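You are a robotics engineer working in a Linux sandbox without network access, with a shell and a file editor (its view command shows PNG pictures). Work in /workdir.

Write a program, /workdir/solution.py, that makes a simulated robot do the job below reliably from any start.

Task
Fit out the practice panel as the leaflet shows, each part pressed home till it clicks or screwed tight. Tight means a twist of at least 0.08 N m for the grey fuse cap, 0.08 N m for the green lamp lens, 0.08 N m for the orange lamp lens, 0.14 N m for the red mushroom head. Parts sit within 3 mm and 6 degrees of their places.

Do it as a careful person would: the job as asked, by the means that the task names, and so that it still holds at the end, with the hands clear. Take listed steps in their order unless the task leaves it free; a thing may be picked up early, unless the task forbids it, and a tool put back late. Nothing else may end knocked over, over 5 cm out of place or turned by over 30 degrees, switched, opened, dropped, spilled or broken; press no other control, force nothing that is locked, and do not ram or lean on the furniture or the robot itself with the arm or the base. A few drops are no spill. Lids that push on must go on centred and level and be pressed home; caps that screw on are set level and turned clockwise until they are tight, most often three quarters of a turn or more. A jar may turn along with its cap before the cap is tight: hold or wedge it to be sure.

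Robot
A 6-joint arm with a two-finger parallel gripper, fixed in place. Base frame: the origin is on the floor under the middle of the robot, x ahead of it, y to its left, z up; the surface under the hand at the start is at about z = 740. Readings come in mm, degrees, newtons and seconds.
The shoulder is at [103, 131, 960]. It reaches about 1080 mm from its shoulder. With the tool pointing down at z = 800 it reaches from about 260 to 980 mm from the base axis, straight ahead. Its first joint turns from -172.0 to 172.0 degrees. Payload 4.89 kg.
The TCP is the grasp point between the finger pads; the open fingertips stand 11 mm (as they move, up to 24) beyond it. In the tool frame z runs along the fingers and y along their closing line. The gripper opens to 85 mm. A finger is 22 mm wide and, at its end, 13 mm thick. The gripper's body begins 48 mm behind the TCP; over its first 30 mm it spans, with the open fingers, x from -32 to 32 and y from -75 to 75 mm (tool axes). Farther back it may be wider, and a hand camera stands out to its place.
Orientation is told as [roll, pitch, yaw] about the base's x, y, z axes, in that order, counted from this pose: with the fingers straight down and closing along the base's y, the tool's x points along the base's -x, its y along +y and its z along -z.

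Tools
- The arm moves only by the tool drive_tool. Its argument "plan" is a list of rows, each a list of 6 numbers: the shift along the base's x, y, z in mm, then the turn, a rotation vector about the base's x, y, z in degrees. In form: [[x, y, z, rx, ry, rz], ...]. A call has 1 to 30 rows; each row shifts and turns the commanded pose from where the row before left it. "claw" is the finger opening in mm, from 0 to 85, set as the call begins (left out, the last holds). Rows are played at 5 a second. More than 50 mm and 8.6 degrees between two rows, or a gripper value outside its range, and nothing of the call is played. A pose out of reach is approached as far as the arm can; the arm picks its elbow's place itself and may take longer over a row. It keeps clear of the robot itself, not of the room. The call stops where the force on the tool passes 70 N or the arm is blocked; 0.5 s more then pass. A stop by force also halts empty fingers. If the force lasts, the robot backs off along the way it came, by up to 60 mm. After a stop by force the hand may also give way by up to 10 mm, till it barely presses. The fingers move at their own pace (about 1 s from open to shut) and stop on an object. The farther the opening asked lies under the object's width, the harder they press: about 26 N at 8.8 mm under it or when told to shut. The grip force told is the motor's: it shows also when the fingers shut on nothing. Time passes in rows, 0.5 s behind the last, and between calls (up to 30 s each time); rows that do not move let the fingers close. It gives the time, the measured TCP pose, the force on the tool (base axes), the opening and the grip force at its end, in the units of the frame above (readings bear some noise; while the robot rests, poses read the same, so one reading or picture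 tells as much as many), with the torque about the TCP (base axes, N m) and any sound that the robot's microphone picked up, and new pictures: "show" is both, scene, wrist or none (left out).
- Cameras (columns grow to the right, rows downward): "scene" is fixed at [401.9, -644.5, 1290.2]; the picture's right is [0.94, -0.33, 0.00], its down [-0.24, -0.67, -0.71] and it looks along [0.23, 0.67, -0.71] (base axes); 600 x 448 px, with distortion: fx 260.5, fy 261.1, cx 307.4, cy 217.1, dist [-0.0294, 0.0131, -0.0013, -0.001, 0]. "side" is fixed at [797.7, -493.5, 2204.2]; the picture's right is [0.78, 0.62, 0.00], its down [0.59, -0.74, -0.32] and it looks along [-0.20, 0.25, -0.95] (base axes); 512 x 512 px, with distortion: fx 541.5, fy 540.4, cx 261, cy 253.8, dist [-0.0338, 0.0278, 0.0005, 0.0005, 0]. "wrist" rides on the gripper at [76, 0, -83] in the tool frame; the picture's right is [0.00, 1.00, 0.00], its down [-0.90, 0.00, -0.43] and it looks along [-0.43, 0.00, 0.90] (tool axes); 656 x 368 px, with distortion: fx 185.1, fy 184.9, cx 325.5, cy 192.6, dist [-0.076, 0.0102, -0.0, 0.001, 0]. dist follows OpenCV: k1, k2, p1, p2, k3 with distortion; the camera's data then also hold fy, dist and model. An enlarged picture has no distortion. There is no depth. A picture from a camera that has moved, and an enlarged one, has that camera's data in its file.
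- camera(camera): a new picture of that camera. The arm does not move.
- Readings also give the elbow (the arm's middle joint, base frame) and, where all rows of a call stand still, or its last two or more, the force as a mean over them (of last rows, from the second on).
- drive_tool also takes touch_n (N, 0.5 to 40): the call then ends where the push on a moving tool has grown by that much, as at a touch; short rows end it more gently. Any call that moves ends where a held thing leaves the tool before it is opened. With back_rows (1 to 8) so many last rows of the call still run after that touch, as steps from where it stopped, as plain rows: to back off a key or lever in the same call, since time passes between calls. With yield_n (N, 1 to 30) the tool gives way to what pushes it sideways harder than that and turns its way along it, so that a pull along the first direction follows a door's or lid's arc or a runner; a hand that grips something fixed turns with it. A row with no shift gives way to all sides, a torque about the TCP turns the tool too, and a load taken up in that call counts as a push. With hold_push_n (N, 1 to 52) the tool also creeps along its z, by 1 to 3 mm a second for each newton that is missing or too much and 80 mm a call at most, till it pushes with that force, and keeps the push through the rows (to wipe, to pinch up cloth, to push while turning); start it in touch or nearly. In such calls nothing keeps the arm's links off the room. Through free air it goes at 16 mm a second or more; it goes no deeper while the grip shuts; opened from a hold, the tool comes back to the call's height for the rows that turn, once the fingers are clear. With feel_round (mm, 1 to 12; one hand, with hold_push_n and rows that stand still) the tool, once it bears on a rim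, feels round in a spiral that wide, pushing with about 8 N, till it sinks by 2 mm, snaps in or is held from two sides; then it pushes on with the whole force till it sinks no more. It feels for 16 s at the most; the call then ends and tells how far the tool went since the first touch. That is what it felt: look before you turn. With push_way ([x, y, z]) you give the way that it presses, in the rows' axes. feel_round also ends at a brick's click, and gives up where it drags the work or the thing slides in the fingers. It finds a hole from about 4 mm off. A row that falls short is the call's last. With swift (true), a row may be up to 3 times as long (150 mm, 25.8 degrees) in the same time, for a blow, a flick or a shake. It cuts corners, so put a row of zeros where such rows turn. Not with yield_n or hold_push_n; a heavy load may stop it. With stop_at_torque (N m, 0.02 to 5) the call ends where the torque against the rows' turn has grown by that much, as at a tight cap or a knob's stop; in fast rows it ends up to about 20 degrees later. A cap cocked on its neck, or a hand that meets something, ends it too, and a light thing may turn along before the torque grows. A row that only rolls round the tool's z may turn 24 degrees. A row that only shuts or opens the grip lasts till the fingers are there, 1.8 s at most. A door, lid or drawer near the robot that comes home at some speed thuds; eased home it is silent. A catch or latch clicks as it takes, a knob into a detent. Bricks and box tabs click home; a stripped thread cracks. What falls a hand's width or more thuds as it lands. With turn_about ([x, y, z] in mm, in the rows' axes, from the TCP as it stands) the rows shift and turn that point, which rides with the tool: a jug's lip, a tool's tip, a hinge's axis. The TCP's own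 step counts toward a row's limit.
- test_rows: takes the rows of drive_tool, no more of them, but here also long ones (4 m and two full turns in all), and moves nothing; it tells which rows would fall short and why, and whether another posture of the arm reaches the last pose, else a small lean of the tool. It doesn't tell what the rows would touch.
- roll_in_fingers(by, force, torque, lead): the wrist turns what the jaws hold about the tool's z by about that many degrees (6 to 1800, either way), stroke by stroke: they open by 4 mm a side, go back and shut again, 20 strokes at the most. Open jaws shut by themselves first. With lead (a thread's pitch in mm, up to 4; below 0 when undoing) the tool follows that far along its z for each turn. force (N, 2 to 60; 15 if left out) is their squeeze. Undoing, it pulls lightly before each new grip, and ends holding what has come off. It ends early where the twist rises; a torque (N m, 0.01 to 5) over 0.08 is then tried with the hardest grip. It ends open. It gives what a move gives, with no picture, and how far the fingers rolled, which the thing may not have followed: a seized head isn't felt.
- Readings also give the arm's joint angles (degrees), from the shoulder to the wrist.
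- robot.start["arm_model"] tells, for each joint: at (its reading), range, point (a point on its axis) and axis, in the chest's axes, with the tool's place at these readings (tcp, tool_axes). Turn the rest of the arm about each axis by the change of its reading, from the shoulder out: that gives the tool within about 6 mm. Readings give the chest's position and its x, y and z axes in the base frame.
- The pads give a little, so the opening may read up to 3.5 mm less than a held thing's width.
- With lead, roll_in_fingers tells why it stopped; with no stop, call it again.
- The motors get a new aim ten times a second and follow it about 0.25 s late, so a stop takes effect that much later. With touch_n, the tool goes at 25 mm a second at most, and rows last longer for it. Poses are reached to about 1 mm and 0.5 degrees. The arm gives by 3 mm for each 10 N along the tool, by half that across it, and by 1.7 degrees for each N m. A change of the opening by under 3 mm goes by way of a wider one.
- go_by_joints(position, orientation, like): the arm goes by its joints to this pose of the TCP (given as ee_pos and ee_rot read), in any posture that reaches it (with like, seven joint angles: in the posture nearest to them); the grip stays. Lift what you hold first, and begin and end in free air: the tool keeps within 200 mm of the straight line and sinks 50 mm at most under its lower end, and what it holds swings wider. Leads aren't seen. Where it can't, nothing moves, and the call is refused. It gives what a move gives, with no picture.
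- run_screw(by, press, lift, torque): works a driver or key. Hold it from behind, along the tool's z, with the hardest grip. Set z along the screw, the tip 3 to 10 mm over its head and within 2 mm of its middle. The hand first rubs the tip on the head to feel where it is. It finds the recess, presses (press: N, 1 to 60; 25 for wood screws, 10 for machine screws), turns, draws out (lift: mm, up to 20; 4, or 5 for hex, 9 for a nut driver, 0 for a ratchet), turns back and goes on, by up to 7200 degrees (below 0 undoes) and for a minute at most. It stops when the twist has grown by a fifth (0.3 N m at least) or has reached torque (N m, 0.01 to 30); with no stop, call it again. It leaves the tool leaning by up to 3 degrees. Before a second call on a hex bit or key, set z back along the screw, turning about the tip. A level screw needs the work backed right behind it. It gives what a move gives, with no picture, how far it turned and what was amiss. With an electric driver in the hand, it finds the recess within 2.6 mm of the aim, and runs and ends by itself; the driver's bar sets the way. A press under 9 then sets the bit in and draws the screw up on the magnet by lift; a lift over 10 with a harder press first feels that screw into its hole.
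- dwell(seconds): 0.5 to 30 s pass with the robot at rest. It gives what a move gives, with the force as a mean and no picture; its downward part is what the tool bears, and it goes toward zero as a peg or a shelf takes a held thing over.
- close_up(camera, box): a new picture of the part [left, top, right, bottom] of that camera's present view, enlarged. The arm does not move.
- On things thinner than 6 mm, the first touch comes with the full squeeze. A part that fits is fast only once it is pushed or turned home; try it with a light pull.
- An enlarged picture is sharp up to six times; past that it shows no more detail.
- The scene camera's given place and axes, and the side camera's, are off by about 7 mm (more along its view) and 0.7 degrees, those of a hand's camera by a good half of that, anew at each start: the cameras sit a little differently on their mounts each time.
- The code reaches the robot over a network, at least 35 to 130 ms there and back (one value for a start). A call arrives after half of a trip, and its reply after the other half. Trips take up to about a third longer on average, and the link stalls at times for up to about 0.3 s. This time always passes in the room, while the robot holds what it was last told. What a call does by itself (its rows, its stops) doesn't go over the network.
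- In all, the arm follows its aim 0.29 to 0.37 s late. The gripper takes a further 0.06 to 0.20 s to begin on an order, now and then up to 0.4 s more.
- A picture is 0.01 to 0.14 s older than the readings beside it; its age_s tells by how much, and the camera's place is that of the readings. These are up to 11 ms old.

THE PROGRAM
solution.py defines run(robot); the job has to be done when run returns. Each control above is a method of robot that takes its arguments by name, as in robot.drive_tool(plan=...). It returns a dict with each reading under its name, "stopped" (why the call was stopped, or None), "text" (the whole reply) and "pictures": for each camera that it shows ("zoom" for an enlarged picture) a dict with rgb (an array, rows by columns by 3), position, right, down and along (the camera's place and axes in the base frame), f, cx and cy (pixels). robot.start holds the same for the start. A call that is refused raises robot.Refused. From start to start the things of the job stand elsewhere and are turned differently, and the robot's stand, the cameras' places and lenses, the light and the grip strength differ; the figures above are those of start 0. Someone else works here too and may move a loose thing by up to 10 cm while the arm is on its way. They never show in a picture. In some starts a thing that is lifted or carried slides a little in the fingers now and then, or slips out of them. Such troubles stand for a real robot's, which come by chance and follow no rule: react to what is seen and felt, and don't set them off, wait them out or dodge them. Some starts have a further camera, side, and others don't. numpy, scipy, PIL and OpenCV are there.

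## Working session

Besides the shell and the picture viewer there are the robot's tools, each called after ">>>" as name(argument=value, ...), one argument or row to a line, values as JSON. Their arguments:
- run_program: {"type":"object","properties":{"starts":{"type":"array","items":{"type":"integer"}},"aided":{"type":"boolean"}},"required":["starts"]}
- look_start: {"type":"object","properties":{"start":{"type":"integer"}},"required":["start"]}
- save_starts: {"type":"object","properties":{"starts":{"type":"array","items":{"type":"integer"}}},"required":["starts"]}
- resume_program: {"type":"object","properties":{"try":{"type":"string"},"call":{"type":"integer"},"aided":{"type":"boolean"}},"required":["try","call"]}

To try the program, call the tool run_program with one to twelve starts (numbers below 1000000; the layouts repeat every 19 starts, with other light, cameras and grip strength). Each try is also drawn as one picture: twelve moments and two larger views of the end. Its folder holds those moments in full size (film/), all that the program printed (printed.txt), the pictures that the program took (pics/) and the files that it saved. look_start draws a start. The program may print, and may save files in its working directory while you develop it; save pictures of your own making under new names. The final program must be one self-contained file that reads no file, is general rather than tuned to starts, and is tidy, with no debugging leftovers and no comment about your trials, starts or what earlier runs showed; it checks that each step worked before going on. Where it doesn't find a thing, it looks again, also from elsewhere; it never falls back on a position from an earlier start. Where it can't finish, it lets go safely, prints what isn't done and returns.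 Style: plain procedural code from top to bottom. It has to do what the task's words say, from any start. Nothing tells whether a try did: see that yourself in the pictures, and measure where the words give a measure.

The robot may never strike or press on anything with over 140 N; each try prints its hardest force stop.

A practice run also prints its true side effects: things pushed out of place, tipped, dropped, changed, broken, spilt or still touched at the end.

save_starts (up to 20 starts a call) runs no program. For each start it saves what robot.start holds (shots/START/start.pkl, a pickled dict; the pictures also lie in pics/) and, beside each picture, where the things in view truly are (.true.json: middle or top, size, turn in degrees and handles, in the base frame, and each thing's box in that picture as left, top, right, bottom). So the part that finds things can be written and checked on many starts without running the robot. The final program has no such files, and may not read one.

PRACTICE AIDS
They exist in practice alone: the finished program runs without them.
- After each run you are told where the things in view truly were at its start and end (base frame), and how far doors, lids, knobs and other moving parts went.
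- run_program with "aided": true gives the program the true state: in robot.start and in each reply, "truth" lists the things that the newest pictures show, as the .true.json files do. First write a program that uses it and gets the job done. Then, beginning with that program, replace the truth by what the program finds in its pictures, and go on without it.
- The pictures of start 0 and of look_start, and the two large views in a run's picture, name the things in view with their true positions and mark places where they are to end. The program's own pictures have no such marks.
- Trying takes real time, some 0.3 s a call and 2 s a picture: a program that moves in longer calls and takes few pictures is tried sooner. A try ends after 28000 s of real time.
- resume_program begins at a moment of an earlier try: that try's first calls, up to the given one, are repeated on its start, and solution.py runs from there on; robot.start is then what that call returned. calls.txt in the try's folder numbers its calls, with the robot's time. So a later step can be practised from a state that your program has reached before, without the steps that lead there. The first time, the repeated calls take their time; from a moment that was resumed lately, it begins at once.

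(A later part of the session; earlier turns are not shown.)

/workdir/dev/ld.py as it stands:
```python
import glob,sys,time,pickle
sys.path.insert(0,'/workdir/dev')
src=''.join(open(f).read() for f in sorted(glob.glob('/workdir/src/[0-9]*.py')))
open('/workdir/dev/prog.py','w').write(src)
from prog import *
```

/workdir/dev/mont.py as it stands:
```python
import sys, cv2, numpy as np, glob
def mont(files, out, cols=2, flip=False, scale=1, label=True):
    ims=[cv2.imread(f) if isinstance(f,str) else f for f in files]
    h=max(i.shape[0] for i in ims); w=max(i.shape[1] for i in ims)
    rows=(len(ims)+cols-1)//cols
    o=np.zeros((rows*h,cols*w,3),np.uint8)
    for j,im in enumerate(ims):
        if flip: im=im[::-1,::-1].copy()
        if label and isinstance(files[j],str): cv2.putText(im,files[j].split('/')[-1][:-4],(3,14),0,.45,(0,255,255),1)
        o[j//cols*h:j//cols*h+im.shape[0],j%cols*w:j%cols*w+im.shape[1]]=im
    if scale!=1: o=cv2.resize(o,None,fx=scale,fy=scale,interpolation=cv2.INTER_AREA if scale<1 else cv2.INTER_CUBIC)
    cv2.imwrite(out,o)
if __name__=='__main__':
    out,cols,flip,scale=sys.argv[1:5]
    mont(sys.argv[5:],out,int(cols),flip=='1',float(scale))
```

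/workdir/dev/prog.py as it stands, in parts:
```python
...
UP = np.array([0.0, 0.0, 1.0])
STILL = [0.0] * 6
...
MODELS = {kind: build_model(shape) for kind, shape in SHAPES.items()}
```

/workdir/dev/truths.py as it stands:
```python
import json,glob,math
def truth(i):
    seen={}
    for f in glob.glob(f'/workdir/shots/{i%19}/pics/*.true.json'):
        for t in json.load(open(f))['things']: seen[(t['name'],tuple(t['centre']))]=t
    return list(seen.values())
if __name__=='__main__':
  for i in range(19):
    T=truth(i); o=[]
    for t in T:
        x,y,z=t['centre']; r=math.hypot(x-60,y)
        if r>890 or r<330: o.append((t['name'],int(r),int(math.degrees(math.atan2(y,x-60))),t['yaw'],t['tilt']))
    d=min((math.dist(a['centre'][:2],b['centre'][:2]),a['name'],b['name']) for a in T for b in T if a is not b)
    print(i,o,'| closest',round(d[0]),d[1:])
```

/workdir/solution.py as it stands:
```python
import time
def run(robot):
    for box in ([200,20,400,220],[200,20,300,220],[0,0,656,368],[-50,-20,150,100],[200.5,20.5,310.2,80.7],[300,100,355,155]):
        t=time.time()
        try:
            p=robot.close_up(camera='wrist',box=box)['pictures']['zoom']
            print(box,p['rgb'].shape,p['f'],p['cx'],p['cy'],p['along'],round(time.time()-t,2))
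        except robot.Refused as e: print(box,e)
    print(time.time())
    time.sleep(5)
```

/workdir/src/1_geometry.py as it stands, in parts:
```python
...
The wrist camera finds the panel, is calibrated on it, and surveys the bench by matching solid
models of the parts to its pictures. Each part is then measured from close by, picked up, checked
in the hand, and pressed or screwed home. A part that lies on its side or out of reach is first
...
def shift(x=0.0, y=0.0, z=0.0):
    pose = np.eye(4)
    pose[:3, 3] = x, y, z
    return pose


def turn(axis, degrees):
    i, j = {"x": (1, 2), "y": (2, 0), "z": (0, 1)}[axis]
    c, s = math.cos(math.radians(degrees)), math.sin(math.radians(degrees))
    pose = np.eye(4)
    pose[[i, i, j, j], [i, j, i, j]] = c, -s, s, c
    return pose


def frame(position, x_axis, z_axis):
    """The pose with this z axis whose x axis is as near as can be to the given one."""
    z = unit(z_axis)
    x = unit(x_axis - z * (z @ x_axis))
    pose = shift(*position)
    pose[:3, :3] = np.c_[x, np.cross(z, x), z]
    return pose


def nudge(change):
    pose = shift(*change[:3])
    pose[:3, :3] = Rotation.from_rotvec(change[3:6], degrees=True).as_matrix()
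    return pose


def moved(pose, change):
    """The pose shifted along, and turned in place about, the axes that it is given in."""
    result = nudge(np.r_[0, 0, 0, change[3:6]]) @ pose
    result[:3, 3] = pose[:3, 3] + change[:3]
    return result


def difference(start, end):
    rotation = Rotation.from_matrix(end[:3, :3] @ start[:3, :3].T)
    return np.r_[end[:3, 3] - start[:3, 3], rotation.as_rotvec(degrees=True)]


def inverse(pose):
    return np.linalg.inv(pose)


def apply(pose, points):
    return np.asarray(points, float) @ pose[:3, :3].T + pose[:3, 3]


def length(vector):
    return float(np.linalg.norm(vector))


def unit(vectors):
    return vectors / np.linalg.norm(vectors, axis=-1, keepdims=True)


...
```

```bash
cd /workdir; cat > src/3_vision.py <<'E'
# ---------------------------------------------------------------- matching models to pictures

# Each colour beside the bench top's: log of red / green, of blue / green and of brightness,
# then how far its hue and its brightness may stray.
COLOURS = {
    "bench": (0.00, 0.00, -0.05, 0.035, 0.30),
    "red": (1.10, 0.30, -0.50, 0.25, 0.45),
    "orange": (0.50, -0.60, -0.10, 0.22, 0.40),
    "yellow": (0.02, -0.85, 0.10, 0.20, 0.35),
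    "green": (-0.85, -0.30, -0.55, 0.25, 0.45),
    "blue": (-0.55, 0.75, -0.70, 0.22, 0.50),
    "copper": (0.22, 0.03, -0.45, 0.08, 0.30),
    "black": (-0.07, 0.20, -1.25, 0.07, 0.40),
    "dark": (-0.10, 0.27, -0.80, 0.06, 0.35),
    "grey": (-0.10, 0.22, -0.15, 0.05, 0.30),
    "steel": (-0.07, 0.12, 0.00, 0.05, 0.40),
    "white": (-0.08, 0.18, 0.25, 0.05, 0.30),
}
BENCH_HUE = np.array([0.087, -0.235])
DIRECTIONS = 8


def pixel(view, points):
    seen = (points - view["pose"][:3, 3]) @ view["pose"][:3, :3]
    return view["f"] * seen[..., :2] / np.maximum(seen[..., 2:], 1) + view["centre"]


def in_picture(view, pixels, margin=4):
    height, width = view["rgb"].shape[:2]
    return ((pixels > margin) & (pixels < (width - 1 - margin, height - 1 - margin))).all(-1)


def point_at(view, pixels, z):
    """Where the line of sight through the pixels comes down to this height."""
    flat = (np.asarray(pixels, float) - view["centre"]) / view["f"]
    rays = np.concatenate([flat, np.ones_like(flat[..., :1])], -1) @ view["pose"][:3, :3].T
    return view["pose"][:3, 3] + rays * (z - view["pose"][2, 3]) / np.minimum(rays[..., 2:], -0.05)


def tones(rgb):
    return cv2.GaussianBlur(16 * np.sqrt(rgb.astype(np.float32) + 4), (0, 0), 0.8)


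def hues(rgb):
    """Log of red / green, of blue / green and of brightness, less the bench top's."""
    logs = np.log(cv2.GaussianBlur(rgb.astype(np.float32), (0, 0), 0.6) + 12)
    values = np.dstack([logs[..., 0] - logs[..., 1], logs[..., 2] - logs[..., 1], logs.mean(2)])
    sample = values[::3, ::3].reshape(-1, 3)
    bench = np.r_[BENCH_HUE, np.median(sample[:, 2])]
    for reach in (0.08, 0.05, 0.03):
        alike = np.linalg.norm(sample[:, :2] - bench[:2], axis=1) < reach
        if alike.mean() > 0.03:
            bench = np.median(sample[alike], axis=0)
    return values - bench.astype(np.float32)


def coarse(view, grain):
    """The view with pixels about this many mm wide, and maps of its edges' directions and its colours."""
    scale = min(1.0, view["grain"] / grain)
    if scale not in view["coarse"]:
        rgb = cv2.resize(view["rgb"], None, fx=scale, fy=scale, interpolation=cv2.INTER_AREA)
        image, values, maps = tones(rgb), hues(rgb), []
        across, down = cv2.Sobel(image, -1, 1, 0) / 8, cv2.Sobel(image, -1, 0, 1) / 8
        for angle in np.arange(DIRECTIONS) * np.pi / DIRECTIONS:
            c, s = math.cos(angle), math.sin(angle)
            edge = np.linalg.norm(across * s - down * c, axis=2) - np.linalg.norm(across * c + down * s, axis=2)
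            edge = np.maximum(edge, 0)
            maps.append(cv2.GaussianBlur(edge / (edge + 5), (0, 0), 0.7))
        likeness = {name: np.exp(-0.5 * (((values - np.float32(c[:3])) / np.float32([c[3], c[3], c[4]])) ** 2).sum(2) / 2)
                    for name, c in COLOURS.items()}
        rival = likeness["bench"] + 0.1
        maps += [like / (like + rival) for like in likeness.values()]
        view["coarse"][scale] = dict(view, rgb=rgb, f=view["f"] * scale, centre=(view["centre"] + 0.5) * scale - 0.5,
                                     grain=view["grain"] / scale, tones=image, maps=np.array(maps, np.float32))
    return view["coarse"][scale]


def hidden(model, points, eye):
    """Which points the model's bodies hide from the eye, all in the model's axes."""
    result, rays = np.zeros(len(points), bool), unit(eye - points)
    for planes, middle, radius in model["solids"]:
        offset = middle - points
        near = ((offset ** 2).sum(1) - np.maximum((offset * rays).sum(1), 0) ** 2 < radius ** 2) & ~result
        depth = points[near] @ planes[:, :3].T + planes[:, 3] + 0.03
        rate = rays[near] @ planes[:, :3].T
        crossing = -depth / np.where(abs(rate) < 1e-9, 1e-9, rate)
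        inward = rate <= -1e-9
        result[near] = np.where(inward, crossing, 0).max(1).clip(0) < np.where(inward, 1e9, crossing).min(1)
    return result


def visible_edges(model, eye):
    """The outlines and sharp creases that show from the eye."""
    edges = model["edges"]
    rays = eye - edges[:, :3]
    first, second = (rays * edges[:, 6:9]).sum(1) > 0, (rays * edges[:, 9:12]).sum(1) > 0
    sharp = (edges[:, 6:9] * edges[:, 9:12]).sum(1) < 0.8
    edges = edges[(first != second) | (first & sharp)]
    return edges[~hidden(model, edges[:, :3], eye)]


def aspect(model, eye):
    """A thinned set of the edges, and of the coloured points, that show from about this side."""
    side = tuple((6 * unit(eye - model["middle"])).round())
    if side not in model["aspects"]:
        eye = model["middle"] + 400 * unit(np.array(side))
        count = int(60 + length(model["size"]))
        edges, faces = visible_edges(model, eye), model["faces"]
        shares = np.cumsum(edges[:, 12].clip(0, 1))
        edges = edges[np.searchsorted(shares, (np.arange(count) + 0.5) / count * shares[-1])]
        facing = (unit(eye - faces[:, :3]) * faces[:, 3:]).sum(1).clip(0)
        shares = np.cumsum(facing * ~hidden(model, faces[:, :3], eye))
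        chosen = np.searchsorted(shares, (np.arange(count) + 0.5) / count * shares[-1])
        layers = [DIRECTIONS + list(COLOURS).index(name) for name in model["colours"][chosen]]
        model["aspects"][side] = edges, faces[chosen, :3], np.array(layers)
    return model["aspects"][side]


def agreement(kind, pose, view, offsets):
    """How well the edges and the colours of a coarse view agree with the pose under each level shift."""
    model = MODELS[kind]
    edges, faces, layers = aspect(model, apply(inverse(pose), view["pose"][:3, 3]))
    pixels = pixel(view, apply(pose, np.vstack([edges[:, :3], faces])))
    along = pixel(view, apply(pose, edges[:, :3] + edges[:, 3:6])) - pixels[:len(edges)]
    directions = (np.arctan2(along[:, 1], along[:, 0]) / np.pi * DIRECTIONS).round().astype(int) % DIRECTIONS
    middle = pixel(view, apply(pose, model["middle"]) + np.eye(3) * (1, 1, 0))
    steps = (offsets @ (middle[:2] - middle[2])).round().astype(int)
    _, height, width = view["maps"].shape
    u, v = pixels.round().astype(int).T
    index = (np.r_[directions, layers] * height + v) * width + u + (steps[:, 1] * width + steps[:, 0])[:, None]
    inside = in_picture(view, pixels).reshape(2, -1)
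    values = view["maps"].take(index, mode="clip").reshape(len(offsets), 2, -1)
    return (values * inside).sum(2) / np.maximum(inside.sum(1), 0.6 * len(edges))


def search(kind, poses, views, span, step):
    """Each pose shifted to where it agrees best with the coarse views, as (score, pose), best first."""
    line = np.arange(-span, span + 0.01, step)
    offsets = np.array(list(itertools.product(line, line)))
    found = []
    for pose in poses:
        scores = np.mean([agreement(kind, pose, view, offsets).prod(1) for view in views], axis=0)
        found.append((math.sqrt(scores.max()), shift(*offsets[scores.argmax()]) @ pose))
    return sorted(found, key=lambda entry: -entry[0])


def trace(kind, pose, view, reach, screens=()):
    """Looks across each visible edge for the picture's own edge, up to reach pixels to either side."""
    eye = view["pose"][:3, 3]
    edges = visible_edges(MODELS[kind], apply(inverse(pose), eye))
    keep = in_picture(view, pixel(view, apply(pose, edges[:, :3])))
    for screen in screens:
        back = inverse(screen["pose"])
        keep &= ~hidden(MODELS[screen["kind"]], apply(back @ pose, edges[:, :3]), apply(back, eye))
    edges = edges[keep]
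    if len(edges) < 10:
        return None
    pixels = pixel(view, apply(pose, edges[:, :3]))
    along = unit(pixel(view, apply(pose, edges[:, :3] + edges[:, 3:6])) - pixels)
    across = along[:, ::-1] * (1, -1)
    steps = np.arange(-reach - 1, reach + 1.25, 0.5)
    places = pixels[:, None] + steps[:, None] * across[:, None]
    profile = sum(cv2.remap(view["tones"], np.float32(places + side * along[:, None]), None, cv2.INTER_LINEAR,
                            borderMode=cv2.BORDER_REPLICATE) for side in (-1.5, 0, 1.5)) / 3
    slope = np.linalg.norm(profile[:, 2:] - profile[:, :-2], axis=2)
    before, middle, after, steps = slope[:, :-2], slope[:, 1:-1], slope[:, 2:], steps[2:-2]
    merit = ((middle >= before) & (middle > after)) * middle / (middle + 8) * np.exp(-0.5 * (steps / (0.6 * reach)) ** 2)
    best = np.arange(len(edges)), merit.argmax(1)
    a, b, c = before[best], middle[best], after[best]
    seen = (merit[best] > 0) & (b > 2.5)
    miss = np.where(seen, steps[best[1]] + 0.25 * (a - c) / np.minimum(a - 2 * b + c, -1e-6), 0)
    return {"view": view, "points": edges[:, :3], "pixels": pixels + across * miss[:, None], "across": across,
            "miss": miss, "share": edges[:, 12].clip(0, 1), "strength": seen * b / (b + 10)}


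def misses(traced, pose, camera):
    """The weighted distances in pixels between the model's edges and the traced ones."""
    pixels = pixel(dict(traced["view"], pose=camera), apply(pose, traced["points"]))
    return ((pixels - traced["pixels"]) * traced["across"]).sum(1) * np.sqrt(traced["strength"] * traced["share"])


def refine(kind, pose, views, freedom, reaches, screens=()):
    """Fits the pose to the views' edges; freedom's rows are the shifts and turns that it may make."""
    for reach in reaches:
        traces = [traced for traced in (trace(kind, pose, view, reach, screens) for view in views) if traced]

        def errors(amounts):
            trial = moved(pose, amounts @ freedom)
            return np.concatenate([misses(t, trial, t["view"]["pose"]) for t in traces] + [0.1 * amounts])

        amounts = least_squares(errors, np.zeros(len(freedom)), loss="cauchy", f_scale=reach / 5, max_nfev=8).x
        pose = moved(pose, amounts @ freedom)
    return pose


def fit_quality(kind, pose, views, screens=()):
    """For each view, the share of the model's visible edges that lie on an edge of the picture."""
    shares = []
    for view in views:
        traced = trace(kind, pose, view, 3, screens)
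        hit = np.minimum(traced["strength"] * 2.5, 1) * np.exp(-0.5 * traced["miss"] ** 2) if traced else None
        shares.append(float(np.average(hit, weights=traced["share"])) if traced else 0.0)
    return shares


def patches(view, colour, least):
    """The middles of a coarse view's patches of this colour that are at least so many mm wide."""
    mask = np.uint8(view["maps"][DIRECTIONS + list(COLOURS).index(colour)] > 0.55)
    count, _, stats, middles = cv2.connectedComponentsWithStats(mask)
    return [middles[i] for i in range(1, count) if stats[i, cv2.CC_STAT_AREA] * view["grain"] ** 2 > least ** 2]


E
cat > dev/t1.py <<'E'
from ld import *
from mont import mont
def drawm(kind,pose,view,img=None,scale=1,col=(255,0,255)):
    o=cv2.resize(view['rgb'][...,::-1],None,fx=scale,fy=scale,interpolation=cv2.INTER_CUBIC) if img is None else img
    e=visible_edges(MODELS[kind],apply(inverse(pose),view['pose'][:3,3]))
    for u,v in pixel(view,apply(pose,e[:,:3])):
        if abs(u)<3000 and abs(v)<3000: cv2.circle(o,(int((u*scale+(scale-1)/2)*16),int((v*scale+(scale-1)/2)*16)),6,col,-1,cv2.LINE_AA,4)
    return o
if __name__=='__main__':
  out=[];P={}
  for i in range(19):
    s=pickle.load(open(f'/workdir/shots/{i}/start.pkl','rb')); p=s['pictures']['wrist']
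    K=np.array([[p['f'],0,p['cx']],[0,p['fy'],p['cy']],[0,0,1]]); rgb=cv2.undistort(p['rgb'],K,p['dist'])
    v=dict(rgb=rgb,pose=frame(p['position'],p['right'],p['along']),f=p['f'],centre=np.array([p['cx'],p['cy']]),grain=2.2,coarse={},tones=tones(rgb))
    c=coarse(v,1); t=time.time(); found=[]
    seeds=patches(c,'yellow',20)
    for m in seeds:
        q=point_at(c,m,770)
        found+=search('panel',[shift(*q)@turn('z',a)@shift(65,145,-30) for a in range(0,360,3)],[c],16,4)[:1]
    found.sort(key=lambda e:-e[0])
    if not found: print(i,'none'); continue
    T=refine('panel',found[0][1],[v],np.eye(6)[[0,1,2,5]],(3,2)); P[i]=T
    print(i,len(seeds),[round(f[0],2) for f in found[:3]],T[:3,3].round(),round(math.degrees(math.atan2(T[1,0],T[0,0])),1),round(time.time()-t,1))
    out.append(drawm('panel',T,v)[:260])
  mont(out,'/workdir/pics/a.png',3)
E
python3 dev/t1.py
```

```text
0 3 [0.59, 0.33, 0.27] [512.  28. 731.] -0.2 6.1
1 3 [0.68, 0.39, 0.29] [562. -22. 739.] -0.3 4.1
2 3 [0.7, 0.38, 0.26] [607. 127. 741.] -0.2 1.7
3 2 [0.62, 0.17] [476. 451. 746.] 44.7 2.3
4 3 [0.69, 0.31, 0.24] [513.  27. 739.] 0.1 3.1
5 3 [0.61, 0.23, 0.2] [606.  79. 732.] 0.2 5.3
6 3 [0.66, 0.44, 0.26] [509. 132. 738.] 0.2 1.3
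7 3 [0.65, 0.3, 0.17] [665.  81. 739.] 0.0 1.4
8 3 [0.62, 0.36, 0.22] [614.  28. 745.] -0.5 0.9
9 3 [0.55, 0.25, 0.22] [711. -24. 733.] -0.2 2.5
10 5 [0.67, 0.31, 0.26] [565. 131. 741.] -0.6 1.7
11 4 [0.63, 0.31, 0.29] [708.  25. 737.] -0.2 0.8
12 3 [0.59, 0.34, 0.25] [515. 178. 736.] 0.1 0.8
13 3 [0.66, 0.35, 0.18] [ 614. -126.  732.] -0.0 1.3
14 4 [0.66, 0.48, 0.3] [608.  81. 740.] 0.1 1.4
15 4 [0.63, 0.3, 0.25] [612.  78. 732.] -0.3 1.3
16 3 [0.65, 0.34, 0.28] [660. 179. 737.] 0.0 1.4
17 3 [0.63, 0.32, 0.17] [607.  34. 747.] -0.2 0.8
18 3 [0.69, 0.37, 0.28] [613. 125. 741.] -0.3 0.7
```

```bash
cd /workdir; cat > src/4_arm.py <<'E'
# ---------------------------------------------------------------- the arm and the room round it

UPPER_ARM, FOREARM, SIDESTEP, WRIST, HAND = 425.0, 392.0, 134.0, 100.0, 242.0
ROLL_LIMIT = 168.0


def wrist_axes(world, position, pointing):
    """The wrist's centre, the arm plane's outward and sideways axes, and the fifth joint's axis."""
    centre = position - HAND * pointing
    x, y, _ = centre - world["shoulder"]
    waist = math.atan2(y, x) - math.asin(SIDESTEP / max(math.hypot(x, y), SIDESTEP))
    outward, sideways = np.array([math.cos(waist), math.sin(waist), 0]), np.array([-math.sin(waist), math.cos(waist), 0])
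    return centre, outward, sideways, unit(np.cross(pointing, sideways) + 1e-9)


def roll_of(world, pose):
    """The last joint's angle at this pose of the tool."""
    axis = wrist_axes(world, pose[:3, 3], pose[:3, 2])[3]
    return math.degrees(math.atan2(-pose[:3, 0] @ np.cross(pose[:3, 2], axis), -pose[:3, 0] @ axis))


def rolled_pose(world, position, pointing, roll):
    return frame(position, -wrist_axes(world, position, pointing)[3], pointing) @ turn("z", roll)


def links(world, pose):
    """Points along the wrist and forearm at this pose of the tool; None where the arm can't take it."""
    centre, outward, sideways, axis = wrist_axes(world, pose[:3, 3], pose[:3, 2])
    joint = centre - WRIST * axis - SIDESTEP * sideways
    out, up = (joint - world["shoulder"]) @ outward, joint[2] - world["shoulder"][2]
    span = math.hypot(out, up)
    if not (230 < span < UPPER_ARM + FOREARM - 8 and out > 110 and abs(pose[:3, 2] @ sideways) < 0.93):
        return None
    rise = math.atan2(up, out) + math.acos((span ** 2 + UPPER_ARM ** 2 - FOREARM ** 2) / (2 * span * UPPER_ARM))
    elbow = world["shoulder"] + UPPER_ARM * (math.cos(rise) * outward + math.sin(rise) * UP)
    return np.array([centre, centre + 60 * pose[:3, 2], centre - WRIST * axis, joint, (3 * joint + elbow) / 4])


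def reachable(world, pose):
    return links(world, pose) is not None and abs(roll_of(world, pose)) < ROLL_LIMIT


def fingertip(width):
    """How far the fingertips stand beyond the TCP at this opening."""
    return 11 + (math.sqrt(57.15 ** 2 - (width / 2 - 5) ** 2) - 43.1) * 13 / 14


def hand_boxes(opening, gap=0.0):
    """Boxes (lowest x, y, z, highest x, y, z) round one half of the hand, its fingers anywhere from gap to opening."""
    tip = fingertip(max(gap, 10.0))
    return np.array([(-11, gap / 2, -40, 11, opening / 2 + 15, tip),
                     (-15, gap / 2, -50, 15, opening / 2 + 33, tip - 35),
                     (-20, 0, -90, 20, 75, tip - 58),
                     (-40, 0, -190, 40, 45, -48),
                     (38, 0, -110, 100, 26, -60)], float)


def obstacles(world, without=None):
    """Points all over everything that stands on the bench."""
    things = [thing for thing in world["things"] if thing is not without and thing["pose"] is not None]
    return np.vstack([np.zeros((1, 3))] + [apply(thing["pose"], MODELS[thing["kind"]]["skin"]) for thing in things])


def height_over_bench(world, pose, boxes):
    """How high each of the hand's boxes is above the bench."""
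    middles, halves = (boxes[:, :3] + boxes[:, 3:]) / 2, (boxes[:, 3:] - boxes[:, :3]) / 2
    slope = np.array([pose[2, 0], -abs(pose[2, 1]), pose[2, 2]])
    return pose[2, 3] + middles @ slope - halves @ abs(slope) - world["bench"]


def clearance(world, pose, boxes, points):
    """The least distance, up to 30 mm, from the hand and arm to the points; negative if out of reach."""
    arm = links(world, pose)
    if arm is None:
        return -100.0
    tall = points[points[:, 2] > arm[:, 2].min() - 90]
    room = min(30.0, np.linalg.norm(tall[:, None] - arm, axis=2).min(initial=1e3) - 60, arm[:, 2].min() - 60 - world["bench"])
    local = (points - pose[:3, 3]) @ pose[:3, :3]
    local[:, 1] = abs(local[:, 1])
    local = local[((local > boxes[:, :3].min(0) - 30) & (local < boxes[:, 3:].max(0) + 30)).all(1)][:, None]
    outside = np.maximum(boxes[:, :3] - local, local - boxes[:, 3:])
    distances = np.linalg.norm(outside.clip(0), axis=2) + np.minimum(outside.max(2), 0)
    return min(room, distances.min(initial=1e3))


def note(world, reply):
    world["reading"] = reply
    return reply


def hand_pose(world):
    reading = world["reading"]
    pose = shift(*reading["ee_pos"])
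    pose[:3, :3] = Rotation.from_euler("xyz", reading["ee_rot"], degrees=True).as_matrix()
    return pose @ turn("y", 180)


def drive(world, rows, **options):
    return note(world, world["robot"].drive_tool(plan=[[float(v) for v in row] for row in rows], **options))


def follow(world, poses, **options):
    """Drives through the poses and comes to rest; tells why it stopped short, if it did."""
    rows = [difference(a, b) for a, b in zip([hand_pose(world)] + poses, poses)] + [STILL] * 2
    calls = math.ceil(len(rows) / 30)
    for part in np.array_split(np.array(rows), calls):
        if drive(world, part, **options)["stopped"]:
            break
    return world["reading"]["stopped"]


def glide(world, goal, step=40.0, **options):
    """Moves straight to a pose nearby."""
    start = hand_pose(world)
    change = difference(start, goal)
    count = max(1, math.ceil(length(change[:3]) / step), math.ceil(length(change[3:]) / 8))
    return follow(world, [moved(start, change * (i + 1) / count) for i in range(count)], **options)


def settle(world, goal):
    """Works off what the arm's friction has left of the way to the pose."""
    for _ in range(3):
        change = difference(hand_pose(world), goal)
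        if length(change[:3]) > 0.3 or length(change[3:]) > 0.3:
            glide(world, goal)


def stretch(world, start, end):
    """Poses a row apart on the straight way between two, turning so that the last joint stays in its range."""
    rolls = roll_of(world, start), roll_of(world, end)
    count = max(1, math.ceil(length(end[:3, 3] - start[:3, 3]) / 45), math.ceil(length(difference(start, end)[3:]) / 8))
    while True:
        poses = []
        for share in (np.arange(count) + 1) / count:
            mixed = start + share * (end - start)
            poses.append(rolled_pose(world, mixed[:3, 3], unit(mixed[:3, 2]), rolls[0] + share * (rolls[1] - rolls[0])))
        worst = max(length(difference(a, b)[3:]) for a, b in zip([start] + poses, poses))
        if worst < 8.3 or count > 150:
            return poses
        count = math.ceil(count * worst / 8)


def raised(world, pose, z, inward):
    """The pose at another height, drawn toward the robot by at least so much, and as far as its reach needs."""
    toward = unit((world["shoulder"] - pose[:3, 3]) * (1, 1, 0))
    for amount in range(inward, inward + 300, 20):
        result = rolled_pose(world, np.r_[pose[:2, 3], z] + amount * toward, pose[:3, 2], roll_of(world, pose))
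        if links(world, result) is not None:
            return result
    return shift(z=z - pose[2, 3]) @ pose


def moving_boxes(world):
    """The hand's boxes as it is now, with one round the part that it holds."""
    boxes = hand_boxes(min(85.0, world["reading"]["gripper_width"]))
    if world["held"]:
        corners = apply(world["held"]["grip"], MODELS[world["held"]["kind"]]["corners"])
        corners[:, 1] = abs(corners[:, 1])
        boxes = np.vstack([boxes, np.r_[corners.min(0) * (1, 0, 1), corners.max(0)]])
    return boxes


def plan_route(world, goal):
    """Poses that lead to the goal clear of everything, going no higher than is needed; None if there are none."""
    start, boxes, points = hand_pose(world), moving_boxes(world), obstacles(world)

    def room_at(pose):
        return min(clearance(world, pose, boxes, points), height_over_bench(world, pose, boxes).min())

    ends = room_at(start), room_at(goal)
    level = max(start[2, 3], goal[2, 3])
    detours = [[]] + [[raised(world, pose, level + lift, inward) for pose in (start, goal)]
                      for inward in (0, 80, 200) for lift in (0, 30, 60, 100, 160, 240)]
    for wanted in (22.0, 10.0, 3.0):
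        for detour in detours:
            corners = [start] + detour + [goal]
            poses = [pose for a, b in zip(corners, corners[1:]) if length(difference(a, b)) > 0.01 for pose in stretch(world, a, b)]
            checked = (moved(a, difference(a, b) * share) for a, b in zip([start] + poses, poses) for share in (0.5, 1))
            if all(room_at(pose) >= min(wanted, *(room - 1 + length(pose[:3, 3] - end[:3, 3]) / 8
                                                  for room, end in zip(ends, (start, goal)))) for pose in checked):
                return poses
    return None


def travel(world, goal, **options):
    """Goes to the pose through free air."""
    route = plan_route(world, goal)
    if route is None:
        raise RuntimeError("no clear way for the hand")
    stopped = follow(world, route, **options)
    if stopped:
        raise RuntimeError(f"the hand was stopped on its way: {stopped}")
    if length(difference(hand_pose(world), goal)) > 8:
        raise RuntimeError("the hand fell short of its goal")


E
cat > src/5_looking.py <<'E'
# ---------------------------------------------------------------- looking

LEVEL = np.eye(6)[[0, 1, 5]]
ANY_WAY = np.eye(6)


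def photograph(world, point, width):
    """An enlarged wrist picture round the point, about this wide there."""
    lens, hand = world["lens"], hand_pose(world)
    x, y, z = apply(inverse(hand @ world["mount"]), point)
    half = width / 2.2 / z * np.array([1, 0.56])
    corners = np.array([x, y]) / z + np.array([-half, half])
    radii = np.minimum((corners ** 2).sum(1, keepdims=True), 3)
    corners = corners * (1 + lens["dist"][0] * radii + lens["dist"][1] * radii ** 2) * lens["f"] + (lens["cx"], lens["cy"])
    box = corners.clip(0, lens["rgb"].shape[1::-1]).ravel()
    picture = world["robot"].close_up(camera="wrist", box=[round(float(v), 1) for v in box])["pictures"]["zoom"]
    return {"rgb": picture["rgb"], "tones": tones(picture["rgb"]), "hand": hand, "pose": hand @ world["mount"],
            "f": picture["f"], "centre": np.array([picture["cx"], picture["cy"]]), "grain": z / picture["f"], "coarse": {}}


def side_of(heading, slant):
    """The unit vector that leans from straight up toward this heading."""
    return (turn("z", heading) @ turn("y", slant))[:3, 2]


def heading_of(vector):
    return math.degrees(math.atan2(vector[1], vector[0]))


def viewpoint(world, point, side, distance, facing=None):
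    """A pose of the hand that shows the point from about this side, the picture's width across the facing if it can."""
    boxes, points = moving_boxes(world), obstacles(world)
    inward = side_of(heading_of(world["shoulder"] - point), 50)
    wanted = hand_pose(world)[:3, 0] if facing is None else facing
    for blend, farther, spin in itertools.product((0, 0.25, 0.5, 0.75, 1), (0, 50, 120), (0, 180, 45, -45, 90, -90)):
        way = unit(side + blend * (inward - side))
        pose = frame(point + way * (distance + farther), wanted, -way) @ turn("z", spin) @ shift(*-world["mount"][:3, 3])
        if reachable(world, pose) and min(clearance(world, pose, boxes, points), height_over_bench(world, pose, boxes).min()) > 25:
            return pose
    return None


def look(world, point, side, distance, width, facing=None):
    """Takes a picture of the point from about this side; gives it in a list, which is empty if no such view can be had."""
    pose = viewpoint(world, point, side, distance, facing)
    if pose is None:
        return []
    travel(world, pose)
    return [photograph(world, point, width)]


def add_thing(world, kind, pose, **more):
    world["things"].append(dict(kind=kind, pose=pose, **more))
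    return world["things"][-1]


def find_panel(world):
    """Looks down from high up, swinging round till the panel shows by its yellow disc."""
    first = heading_of(hand_pose(world)[:3, 3] - world["shoulder"])
    for swing in (0, 35, -35, 70, -70):
        heading = turn("z", np.clip(first + swing, -100, 100))
        pose = shift(*world["shoulder"][:2], world["bench"] + 480) @ heading @ shift(x=480) @ turn("y", 172)
        travel(world, pose, claw=85)
        view = coarse(photograph(world, apply(pose, (55, 0, 480)), 1300), 2)
        found = [(0, None)]
        for middle in patches(view, "yellow", 25):
            disc = shift(*point_at(view, middle, world["bench"] + 30))
            found += search("panel", [disc @ turn("z", yaw) @ shift(65, 145, -30) for yaw in range(0, 360, 3)], [view], 16, 4)
        score, panel = max(found, key=lambda entry: entry[0])
        if score > 0.5:
            return refine("panel", panel, [view], np.eye(6)[[0, 1, 2, 5]], (3, 2))
    raise RuntimeError("the panel is nowhere to be seen")


def calibrate(world):
    """Fits the panel's pose and the camera's place on the hand to pictures of the panel from all round."""
    panel = world["panel"]
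    yaw, views = heading_of(panel["pose"][:3, 0]), []
    for y, heading, slant, facing, distance in ((-90, 0, 0, 180, 260), (-90, -90, 32, 90, 210), (-70, 180, 35, 180, 210),
                                                (70, 0, 20, 180, 210), (90, 180, 25, 270, 170), (90, 90, 32, 320, 210),
                                                (-60, 130, 10, 270, 170)):
        views += look(world, apply(panel["pose"], (-15, y, 40)), side_of(yaw + heading, slant), distance, 1.25 * distance,
                      side_of(yaw + facing, 90))
    for grain, reach in ((2, 5), (2, 3), (1, 3), (0, 4), (0, 2), (0, 2)):
        traces = [trace("panel", panel["pose"], dict(coarse(view, grain) if grain else view, pose=view["hand"] @ world["mount"]), reach)
                  for view in views]

        def errors(change):
            pose, mount = moved(panel["pose"], change[:6]), world["mount"] @ nudge(change[6:])
            return np.concatenate([misses(t, pose, t["view"]["hand"] @ mount) for t in traces if t] + [0.1 * change])

        change = least_squares(errors, np.zeros(12), loss="cauchy", f_scale=reach / 5, max_nfev=12).x
        panel["pose"], world["mount"] = moved(panel["pose"], change[:6]), world["mount"] @ nudge(change[6:])
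    world["bench"] = panel["pose"][2, 3]
    return fit_quality("panel", panel["pose"], [dict(view, pose=view["hand"] @ world["mount"]) for view in views])


def survey_views(world, slant):
    """Pictures of the whole bench, each stretch of it from the left and from the right."""
    panel = world["panel"]["pose"]
    yaw, views = heading_of(panel[:3, 0]), []
    for row, x in enumerate((-105, 115, 335)):
        stops = [(y, side) for y in (-430, -10, 410) for side in (-1, 1)]
        for y, side in stops[::-1] if row % 2 else stops:
            views += look(world, apply(panel, (x, y, 10)), side_of(yaw + side * (105 + 12 * row), slant), 430, 500, -panel[:3, 0])
    return views


E
cat > src/9_run.py <<'E'
def run(robot):
    start, lens = robot.start, robot.start["pictures"]["wrist"]
    world = {"robot": robot, "reading": start, "lens": lens, "things": [], "held": None, "bench": 740.0,
             "shoulder": np.add(start["chest position"], start["arm_model"]["point"][0])}
    world["mount"] = inverse(hand_pose(world)) @ frame(lens["position"], lens["right"], lens["along"])
    DBG['world'] = world
    world["panel"] = add_thing(world, "panel", find_panel(world))
    print('rough', world['panel']['pose'][:3,3].round(1))
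    P = world['panel']['pose']
    add_thing(world, 'leaflet', P @ shift(210, 0, 0))
    DBG['over'] = look(world, apply(P, (280, 0, 60)), side_of(heading_of(P[:3,0]) + 180, 15), 520, 900, -P[:3,0])
    m0 = world['mount']
    q = calibrate(world)
    print('cal', np.round(q, 2), difference(np.eye(4), world['panel']['pose']).round(2), difference(np.eye(4), inverse(m0) @ world['mount']).round(2))
    DBG['survey'] = survey_views(world, 28)
E
cat > dev/wrap.py <<'E'


# ======== development wrapper
import pickle as _pk, time as _time, traceback as _tb
DBG = {'views': []}
_photograph = photograph
def photograph(world, point, width):
    v = _photograph(world, point, width); v['n'] = len(DBG['views']); DBG['views'].append(v); return v
def _slim(o):
    if isinstance(o, dict): return {k: _slim(v) for k, v in o.items() if k not in ('robot', 'coarse', 'tones', 'maps', 'pictures') and not (k == 'rgb' and 'n' in o)}
    if isinstance(o, (list, tuple)): return [_slim(v) for v in o]
    return o
_run = run
def run(robot):
    t = _time.time(), _time.process_time()
    try: _run(robot)
    except Exception: print(_tb.format_exc()[-900:])
    _pk.dump(_slim(DBG), open('dbg.pkl', 'wb'))
    print('real', round(_time.time() - t[0]), 'cpu', round(_time.process_time() - t[1]), 'pics', len(DBG['views']))
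E
cat > dev/mk.sh <<'E'
cd /workdir; cat src/[0-9]*.py > solution.py; [ "$1" = final ] || cat dev/wrap.py >> solution.py; python3 -m pyflakes solution.py 2>/dev/null | head; wc -l solution.py
E
sh dev/mk.sh; python3 - <<'E'
import sys; sys.path.insert(0,'dev')
from ld import *
for i in (0,3,5,9):
    s=pickle.load(open(f'shots/{i}/start.pkl','rb')); w=dict(reading=s,shoulder=np.add(s["chest position"], s["arm_model"]["point"][0]))
    print(roll_of(w,hand_pose(w)),s['joint angles'],links(w,hand_pose(w))[3:].round(), np.add(s['arm_model']['point'][4],s['chest position']), s['elbow'])
E
```

```text
796 solution.py
-18.226205599883162 [-18.2, 0.4, 0.0, 104.3, 104.7, 90.0, -18.2] [[ 423. -120. 1285.]
 [ 333.  -90. 1310.]] [ 425.3 -113.2 1285.2] [65.2, 4.2, 1384.6]
44.85732386262555 [44.8, -11.9, 0.0, 111.4, 99.5, 90.0, 44.8] [[ 272.  211. 1311.]
 [ 203.  143. 1327.]] [ 267.   215.8 1311.3] [-7.6, -55.3, 1376.2]
-70.65057024078979 [-70.6, 12.6, 0.0, 93.8, 106.4, 90.0, -70.6] [[ 215. -442. 1264.]
 [ 184. -353. 1292.]] [ 221.9 -439.5 1264.4] [97.1, -84.8, 1376.1]
-51.612136069468434 [-51.6, 7.0, 0.0, 101.5, 108.5, 90.0, -51.6] [[ 323. -332. 1257.]
 [ 265. -259. 1288.]] [ 328.4 -327.7 1257.3] [97.9, -34.6, 1382.0]
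```

>>> run_program(
  starts=[0,3],
)

```text
start 0: the program ran to its end; ended at 97 s after 52 calls; force stops 0; side effects: none; picture: runs/011_start0/film.png
truly, at the start (base frame, mm): white fuse middle [669.0, 47.0, 759.0], turned 164.0 degrees; white fuse middle [683.0, -182.0, 759.0], turned 109.0 degrees; black power module middle [581.0, 355.0, 769.0], turned 150.0 degrees; white processor module middle [675.0, 184.0, 769.0], turned -73.0 degrees; blue input module middle [506.0, 310.0, 772.0], turned -128.0 degrees; red output module middle [417.0, 342.0, 772.0], turned 3.0 degrees; green terminal block middle [363.0, -145.0, 752.0], turned -46.0 degrees; orange terminal block middle [695.0, -88.0, 752.0], turned -116.0 degrees; clear relay middle [834.0, -314.0, 760.0], turned 1.0 degrees; clear relay middle [665.0, -446.0, 760.0], turned 77.0 degrees; clear relay middle [420.0, -388.0, 760.0], turned 81.0 degrees; grey fuse cap middle [394.0, -237.0, 754.0], turned -31.0 degrees; grey fuse cap middle [461.0, -515.0, 754.0], turned -72.0 degrees; green lamp lens middle [500.0, -383.0, 751.0], turned -98.0 degrees; orange lamp lens middle [355.0, -67.0, 751.0], turned -99.0 degrees; red mushroom head middle [399.0, -327.0, 754.0], turned -75.0 degrees
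truly, at the end (base frame, mm): white fuse middle [669.0, 47.0, 759.0], turned 164.0 degrees; white fuse middle [683.0, -182.0, 759.0], turned 109.0 degrees; black power module middle [581.0, 355.0, 769.0], turned 150.0 degrees; white processor module middle [675.0, 184.0, 769.0], turned -73.0 degrees; blue input module middle [506.0, 310.0, 772.0], turned -128.0 degrees; red output module middle [417.0, 342.0, 772.0], turned 3.0 degrees; green terminal block middle [363.0, -145.0, 752.0], turned -46.0 degrees; orange terminal block middle [695.0, -88.0, 752.0], turned -116.0 degrees; clear relay middle [834.0, -314.0, 760.0], turned 1.0 degrees; clear relay middle [665.0, -446.0, 760.0], turned 77.0 degrees; clear relay middle [420.0, -388.0, 760.0], turned 81.0 degrees; grey fuse cap middle [394.0, -237.0, 754.0], turned -31.0 degrees; grey fuse cap middle [461.0, -515.0, 754.0], turned -72.0 degrees; green lamp lens middle [500.0, -383.0, 751.0], turned -98.0 degrees; orange lamp lens middle [355.0, -67.0, 751.0], turned -99.0 degrees; red mushroom head middle [399.0, -327.0, 754.0], turned -75.0 degrees
rough [513.8  30.5 728.4]
cal [0.81 0.41 0.48 0.48 0.56 0.36] [ 5.1302e+02  2.9270e+01  7.3569e+02  2.1000e-01  3.5000e-01 -6.1000e-01] [-1.75  1.77 -7.34 -0.25 -0.02  0.42]
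real 93 cpu 9 pics 26

start 3: the program ran to its end; ended at 120 s after 55 calls; force stops 0; side effects: none; picture: runs/011_start3/film.png
truly, at the start (base frame, mm): white fuse middle [898.0, 251.0, 759.0], turned -172.0 degrees; white fuse middle [758.0, 349.0, 765.0], turned -6.0 degrees; black power module middle [79.0, 718.0, 769.0], turned 164.0 degrees; white processor module middle [551.0, 654.0, 769.0], turned 6.0 degrees; blue input module middle [291.0, 702.0, 772.0], turned -114.0 degrees; red output module middle [190.0, 761.0, 772.0], turned 151.0 degrees; green terminal block middle [612.0, 208.0, 752.0], turned -169.0 degrees; orange terminal block middle [837.0, 393.0, 748.0], turned -120.0 degrees; clear relay middle [655.0, 263.0, 760.0], turned -122.0 degrees; clear relay middle [708.0, 230.0, 760.0], turned -61.0 degrees; clear relay middle [799.0, 91.0, 760.0], turned 72.0 degrees; grey fuse cap middle [769.0, 167.0, 754.0], turned 96.0 degrees; grey fuse cap middle [936.0, 303.0, 754.0], turned 70.0 degrees; green lamp lens middle [713.0, 480.0, 751.0], turned 20.0 degrees; orange lamp lens middle [630.0, 129.0, 751.0], turned 120.0 degrees; red mushroom head middle [517.0, 240.0, 754.0], turned 66.0 degrees
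truly, at the end (base frame, mm): white fuse middle [898.0, 251.0, 759.0], turned -172.0 degrees; white fuse middle [758.0, 349.0, 765.0], turned -6.0 degrees; black power module middle [79.0, 718.0, 769.0], turned 164.0 degrees; white processor module middle [551.0, 654.0, 769.0], turned 6.0 degrees; blue input module middle [291.0, 702.0, 772.0], turned -114.0 degrees; red output module middle [190.0, 761.0, 772.0], turned 151.0 degrees; green terminal block middle [612.0, 208.0, 752.0], turned -169.0 degrees; orange terminal block middle [837.0, 393.0, 748.0], turned -120.0 degrees; clear relay middle [655.0, 263.0, 760.0], turned -122.0 degrees; clear relay middle [708.0, 230.0, 760.0], turned -61.0 degrees; clear relay middle [799.0, 91.0, 760.0], turned 72.0 degrees; grey fuse cap middle [769.0, 167.0, 754.0], turned 96.0 degrees; grey fuse cap middle [936.0, 303.0, 754.0], turned 70.0 degrees; green lamp lens middle [713.0, 480.0, 751.0], turned 20.0 degrees; orange lamp lens middle [630.0, 129.0, 751.0], turned 120.0 degrees; red mushroom head middle [517.0, 240.0, 754.0], turned 66.0 degrees
rough [481.8 446.8 746. ]
cal [0.76 0.37 0.67 0.7  0.41 0.24 0.3 ] [4.8265e+02 4.5094e+02 7.4048e+02 6.0000e-02 5.7000e-01 4.4750e+01] [-1.97  0.2   7.75  0.13  0.12  0.22]
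real 109 cpu 12 pics 27
```

```bash
cd /workdir; cat > dev/dbg.py <<'E'
from ld import *
from mont import mont
from truths import truth
from t1 import drawm
np.set_printoptions(suppress=True,linewidth=200,precision=2)
def load(run):
    D=pickle.load(open(f'/workdir/runs/{run}/dbg.pkl','rb'))
    pics=sorted(glob.glob(f'/workdir/runs/{run}/pics/*zoom.png'))
    def fill(o):
        if isinstance(o,dict):
            if 'n' in o and 'hand' in o:
                o['rgb']=cv2.imread(pics[o['n']])[...,::-1].copy(); o['tones']=tones(o['rgb']); o['coarse']={}
            else:
                for v in o.values(): fill(v)
        elif isinstance(o,list):
            for v in o: fill(v)
    fill(D); w=D['world']
    if 'panel' in w: w['panel']=w['things'][0]
    return D
E
python3 - <<'E'
import re
s=open('/workdir/src/5_looking.py').read()
a=s.index('def calibrate(world):'); b=s.index('def survey_views')
s=s[:a]+'''def panel_in_view(panel, view):
    """Where the panel seems to be in this one view."""
    rough = coarse(view, 1.6)
    pose = search("panel", [shift(z=z) @ panel for z in range(-24, 25, 6)], [rough], 24, 2)[0][1]
    for grain, reaches in ((1.6, (3, 2)), (0.8, (3, 2)), (0.1, (3,))):
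        pose = refine("panel", pose, [coarse(view, grain)], ANY_WAY, reaches)
    return pose


def calibration_views(world):
    panel = world["panel"]["pose"]
    yaw, views = heading_of(panel[:3, 0]), []
    for y, heading, slant, facing, distance in ((-90, 0, 0, 180, 260), (-90, -90, 32, 90, 210), (-70, 180, 35, 180, 210),
                                                (70, 0, 20, 180, 210), (90, 180, 25, 270, 170), (90, 90, 32, 320, 210),
                                                (-60, 130, 10, 270, 170)):
        views += look(world, apply(panel, (-15, y, 40)), side_of(yaw + heading, slant), distance, 1.25 * distance,
                      side_of(yaw + facing, 90))
    return views


def calibrate(world, views):
    """Fits the panel's pose and the camera's place on the hand to pictures of the panel; tells whether they agree."""
    panel = world["panel"]
    seeming = [panel_in_view(panel["pose"], view) for view in views]
    traces = [trace("panel", pose, view, 2) for pose, view in zip(seeming, views) if fit_quality("panel", pose, [view])[0] > 0.5]
    for tolerance in (10, 1, 0.4):
        def errors(change):
            pose, mount = moved(panel["pose"], change[:6]), world["mount"] @ nudge(change[6:])
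            return np.concatenate([misses(t, pose, t["view"]["hand"] @ mount) for t in traces] + [0.1 * change])

        change = least_squares(errors, np.zeros(12), loss="cauchy", f_scale=tolerance).x
        panel["pose"], world["mount"] = moved(panel["pose"], change[:6]), world["mount"] @ nudge(change[6:])
    world["bench"] = panel["pose"][2, 3]
    for view in views:
        view.update(pose=view["hand"] @ world["mount"], coarse={})
    return fit_quality("panel", panel["pose"], views)


'''+s[b:]
open('/workdir/src/5_looking.py','w').write(s)
E
cat > dev/t2.py <<'E'
from dbg import *
out=[]
for r in sys.argv[1:]:
    D=load(r); w=D['world']; V=D['views']; n0=D['over'][0]['n']+1; n1=D['survey'][0]['n']; views=V[n0:n1]
    w['mount']=inverse(views[0]['hand'])@views[0]['pose']; m0=w['mount']
    t=time.time(); q=calibrate(w,views)
    print(np.array(q),difference(np.eye(4),w['panel']['pose']),difference(np.eye(4),inverse(m0)@w['mount']),round(time.time()-t,1))
    out+=[drawm('panel',w['panel']['pose'],v) for v in views]+[V[0]['rgb'][...,::-1],D['over'][0]['rgb'][...,::-1]]
mont(out[:9],'pics/a.png',3)
E
python3 dev/t2.py 011_start3 011_start0
```

```text
[0.78 0.67 0.71 0.67 0.6  0.67 0.68] [483.18 454.61 740.36  -0.03  -0.04  44.87] [ 0.81  1.    8.64 -0.23  0.1   0.03] 8.7
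[0.81 0.7  0.68 0.62 0.69 0.79] [512.93  29.94 740.14  -0.11   0.16  -0.05] [ -0.61   5.44 -11.17  -0.04   0.11  -0.14] 7.0
```

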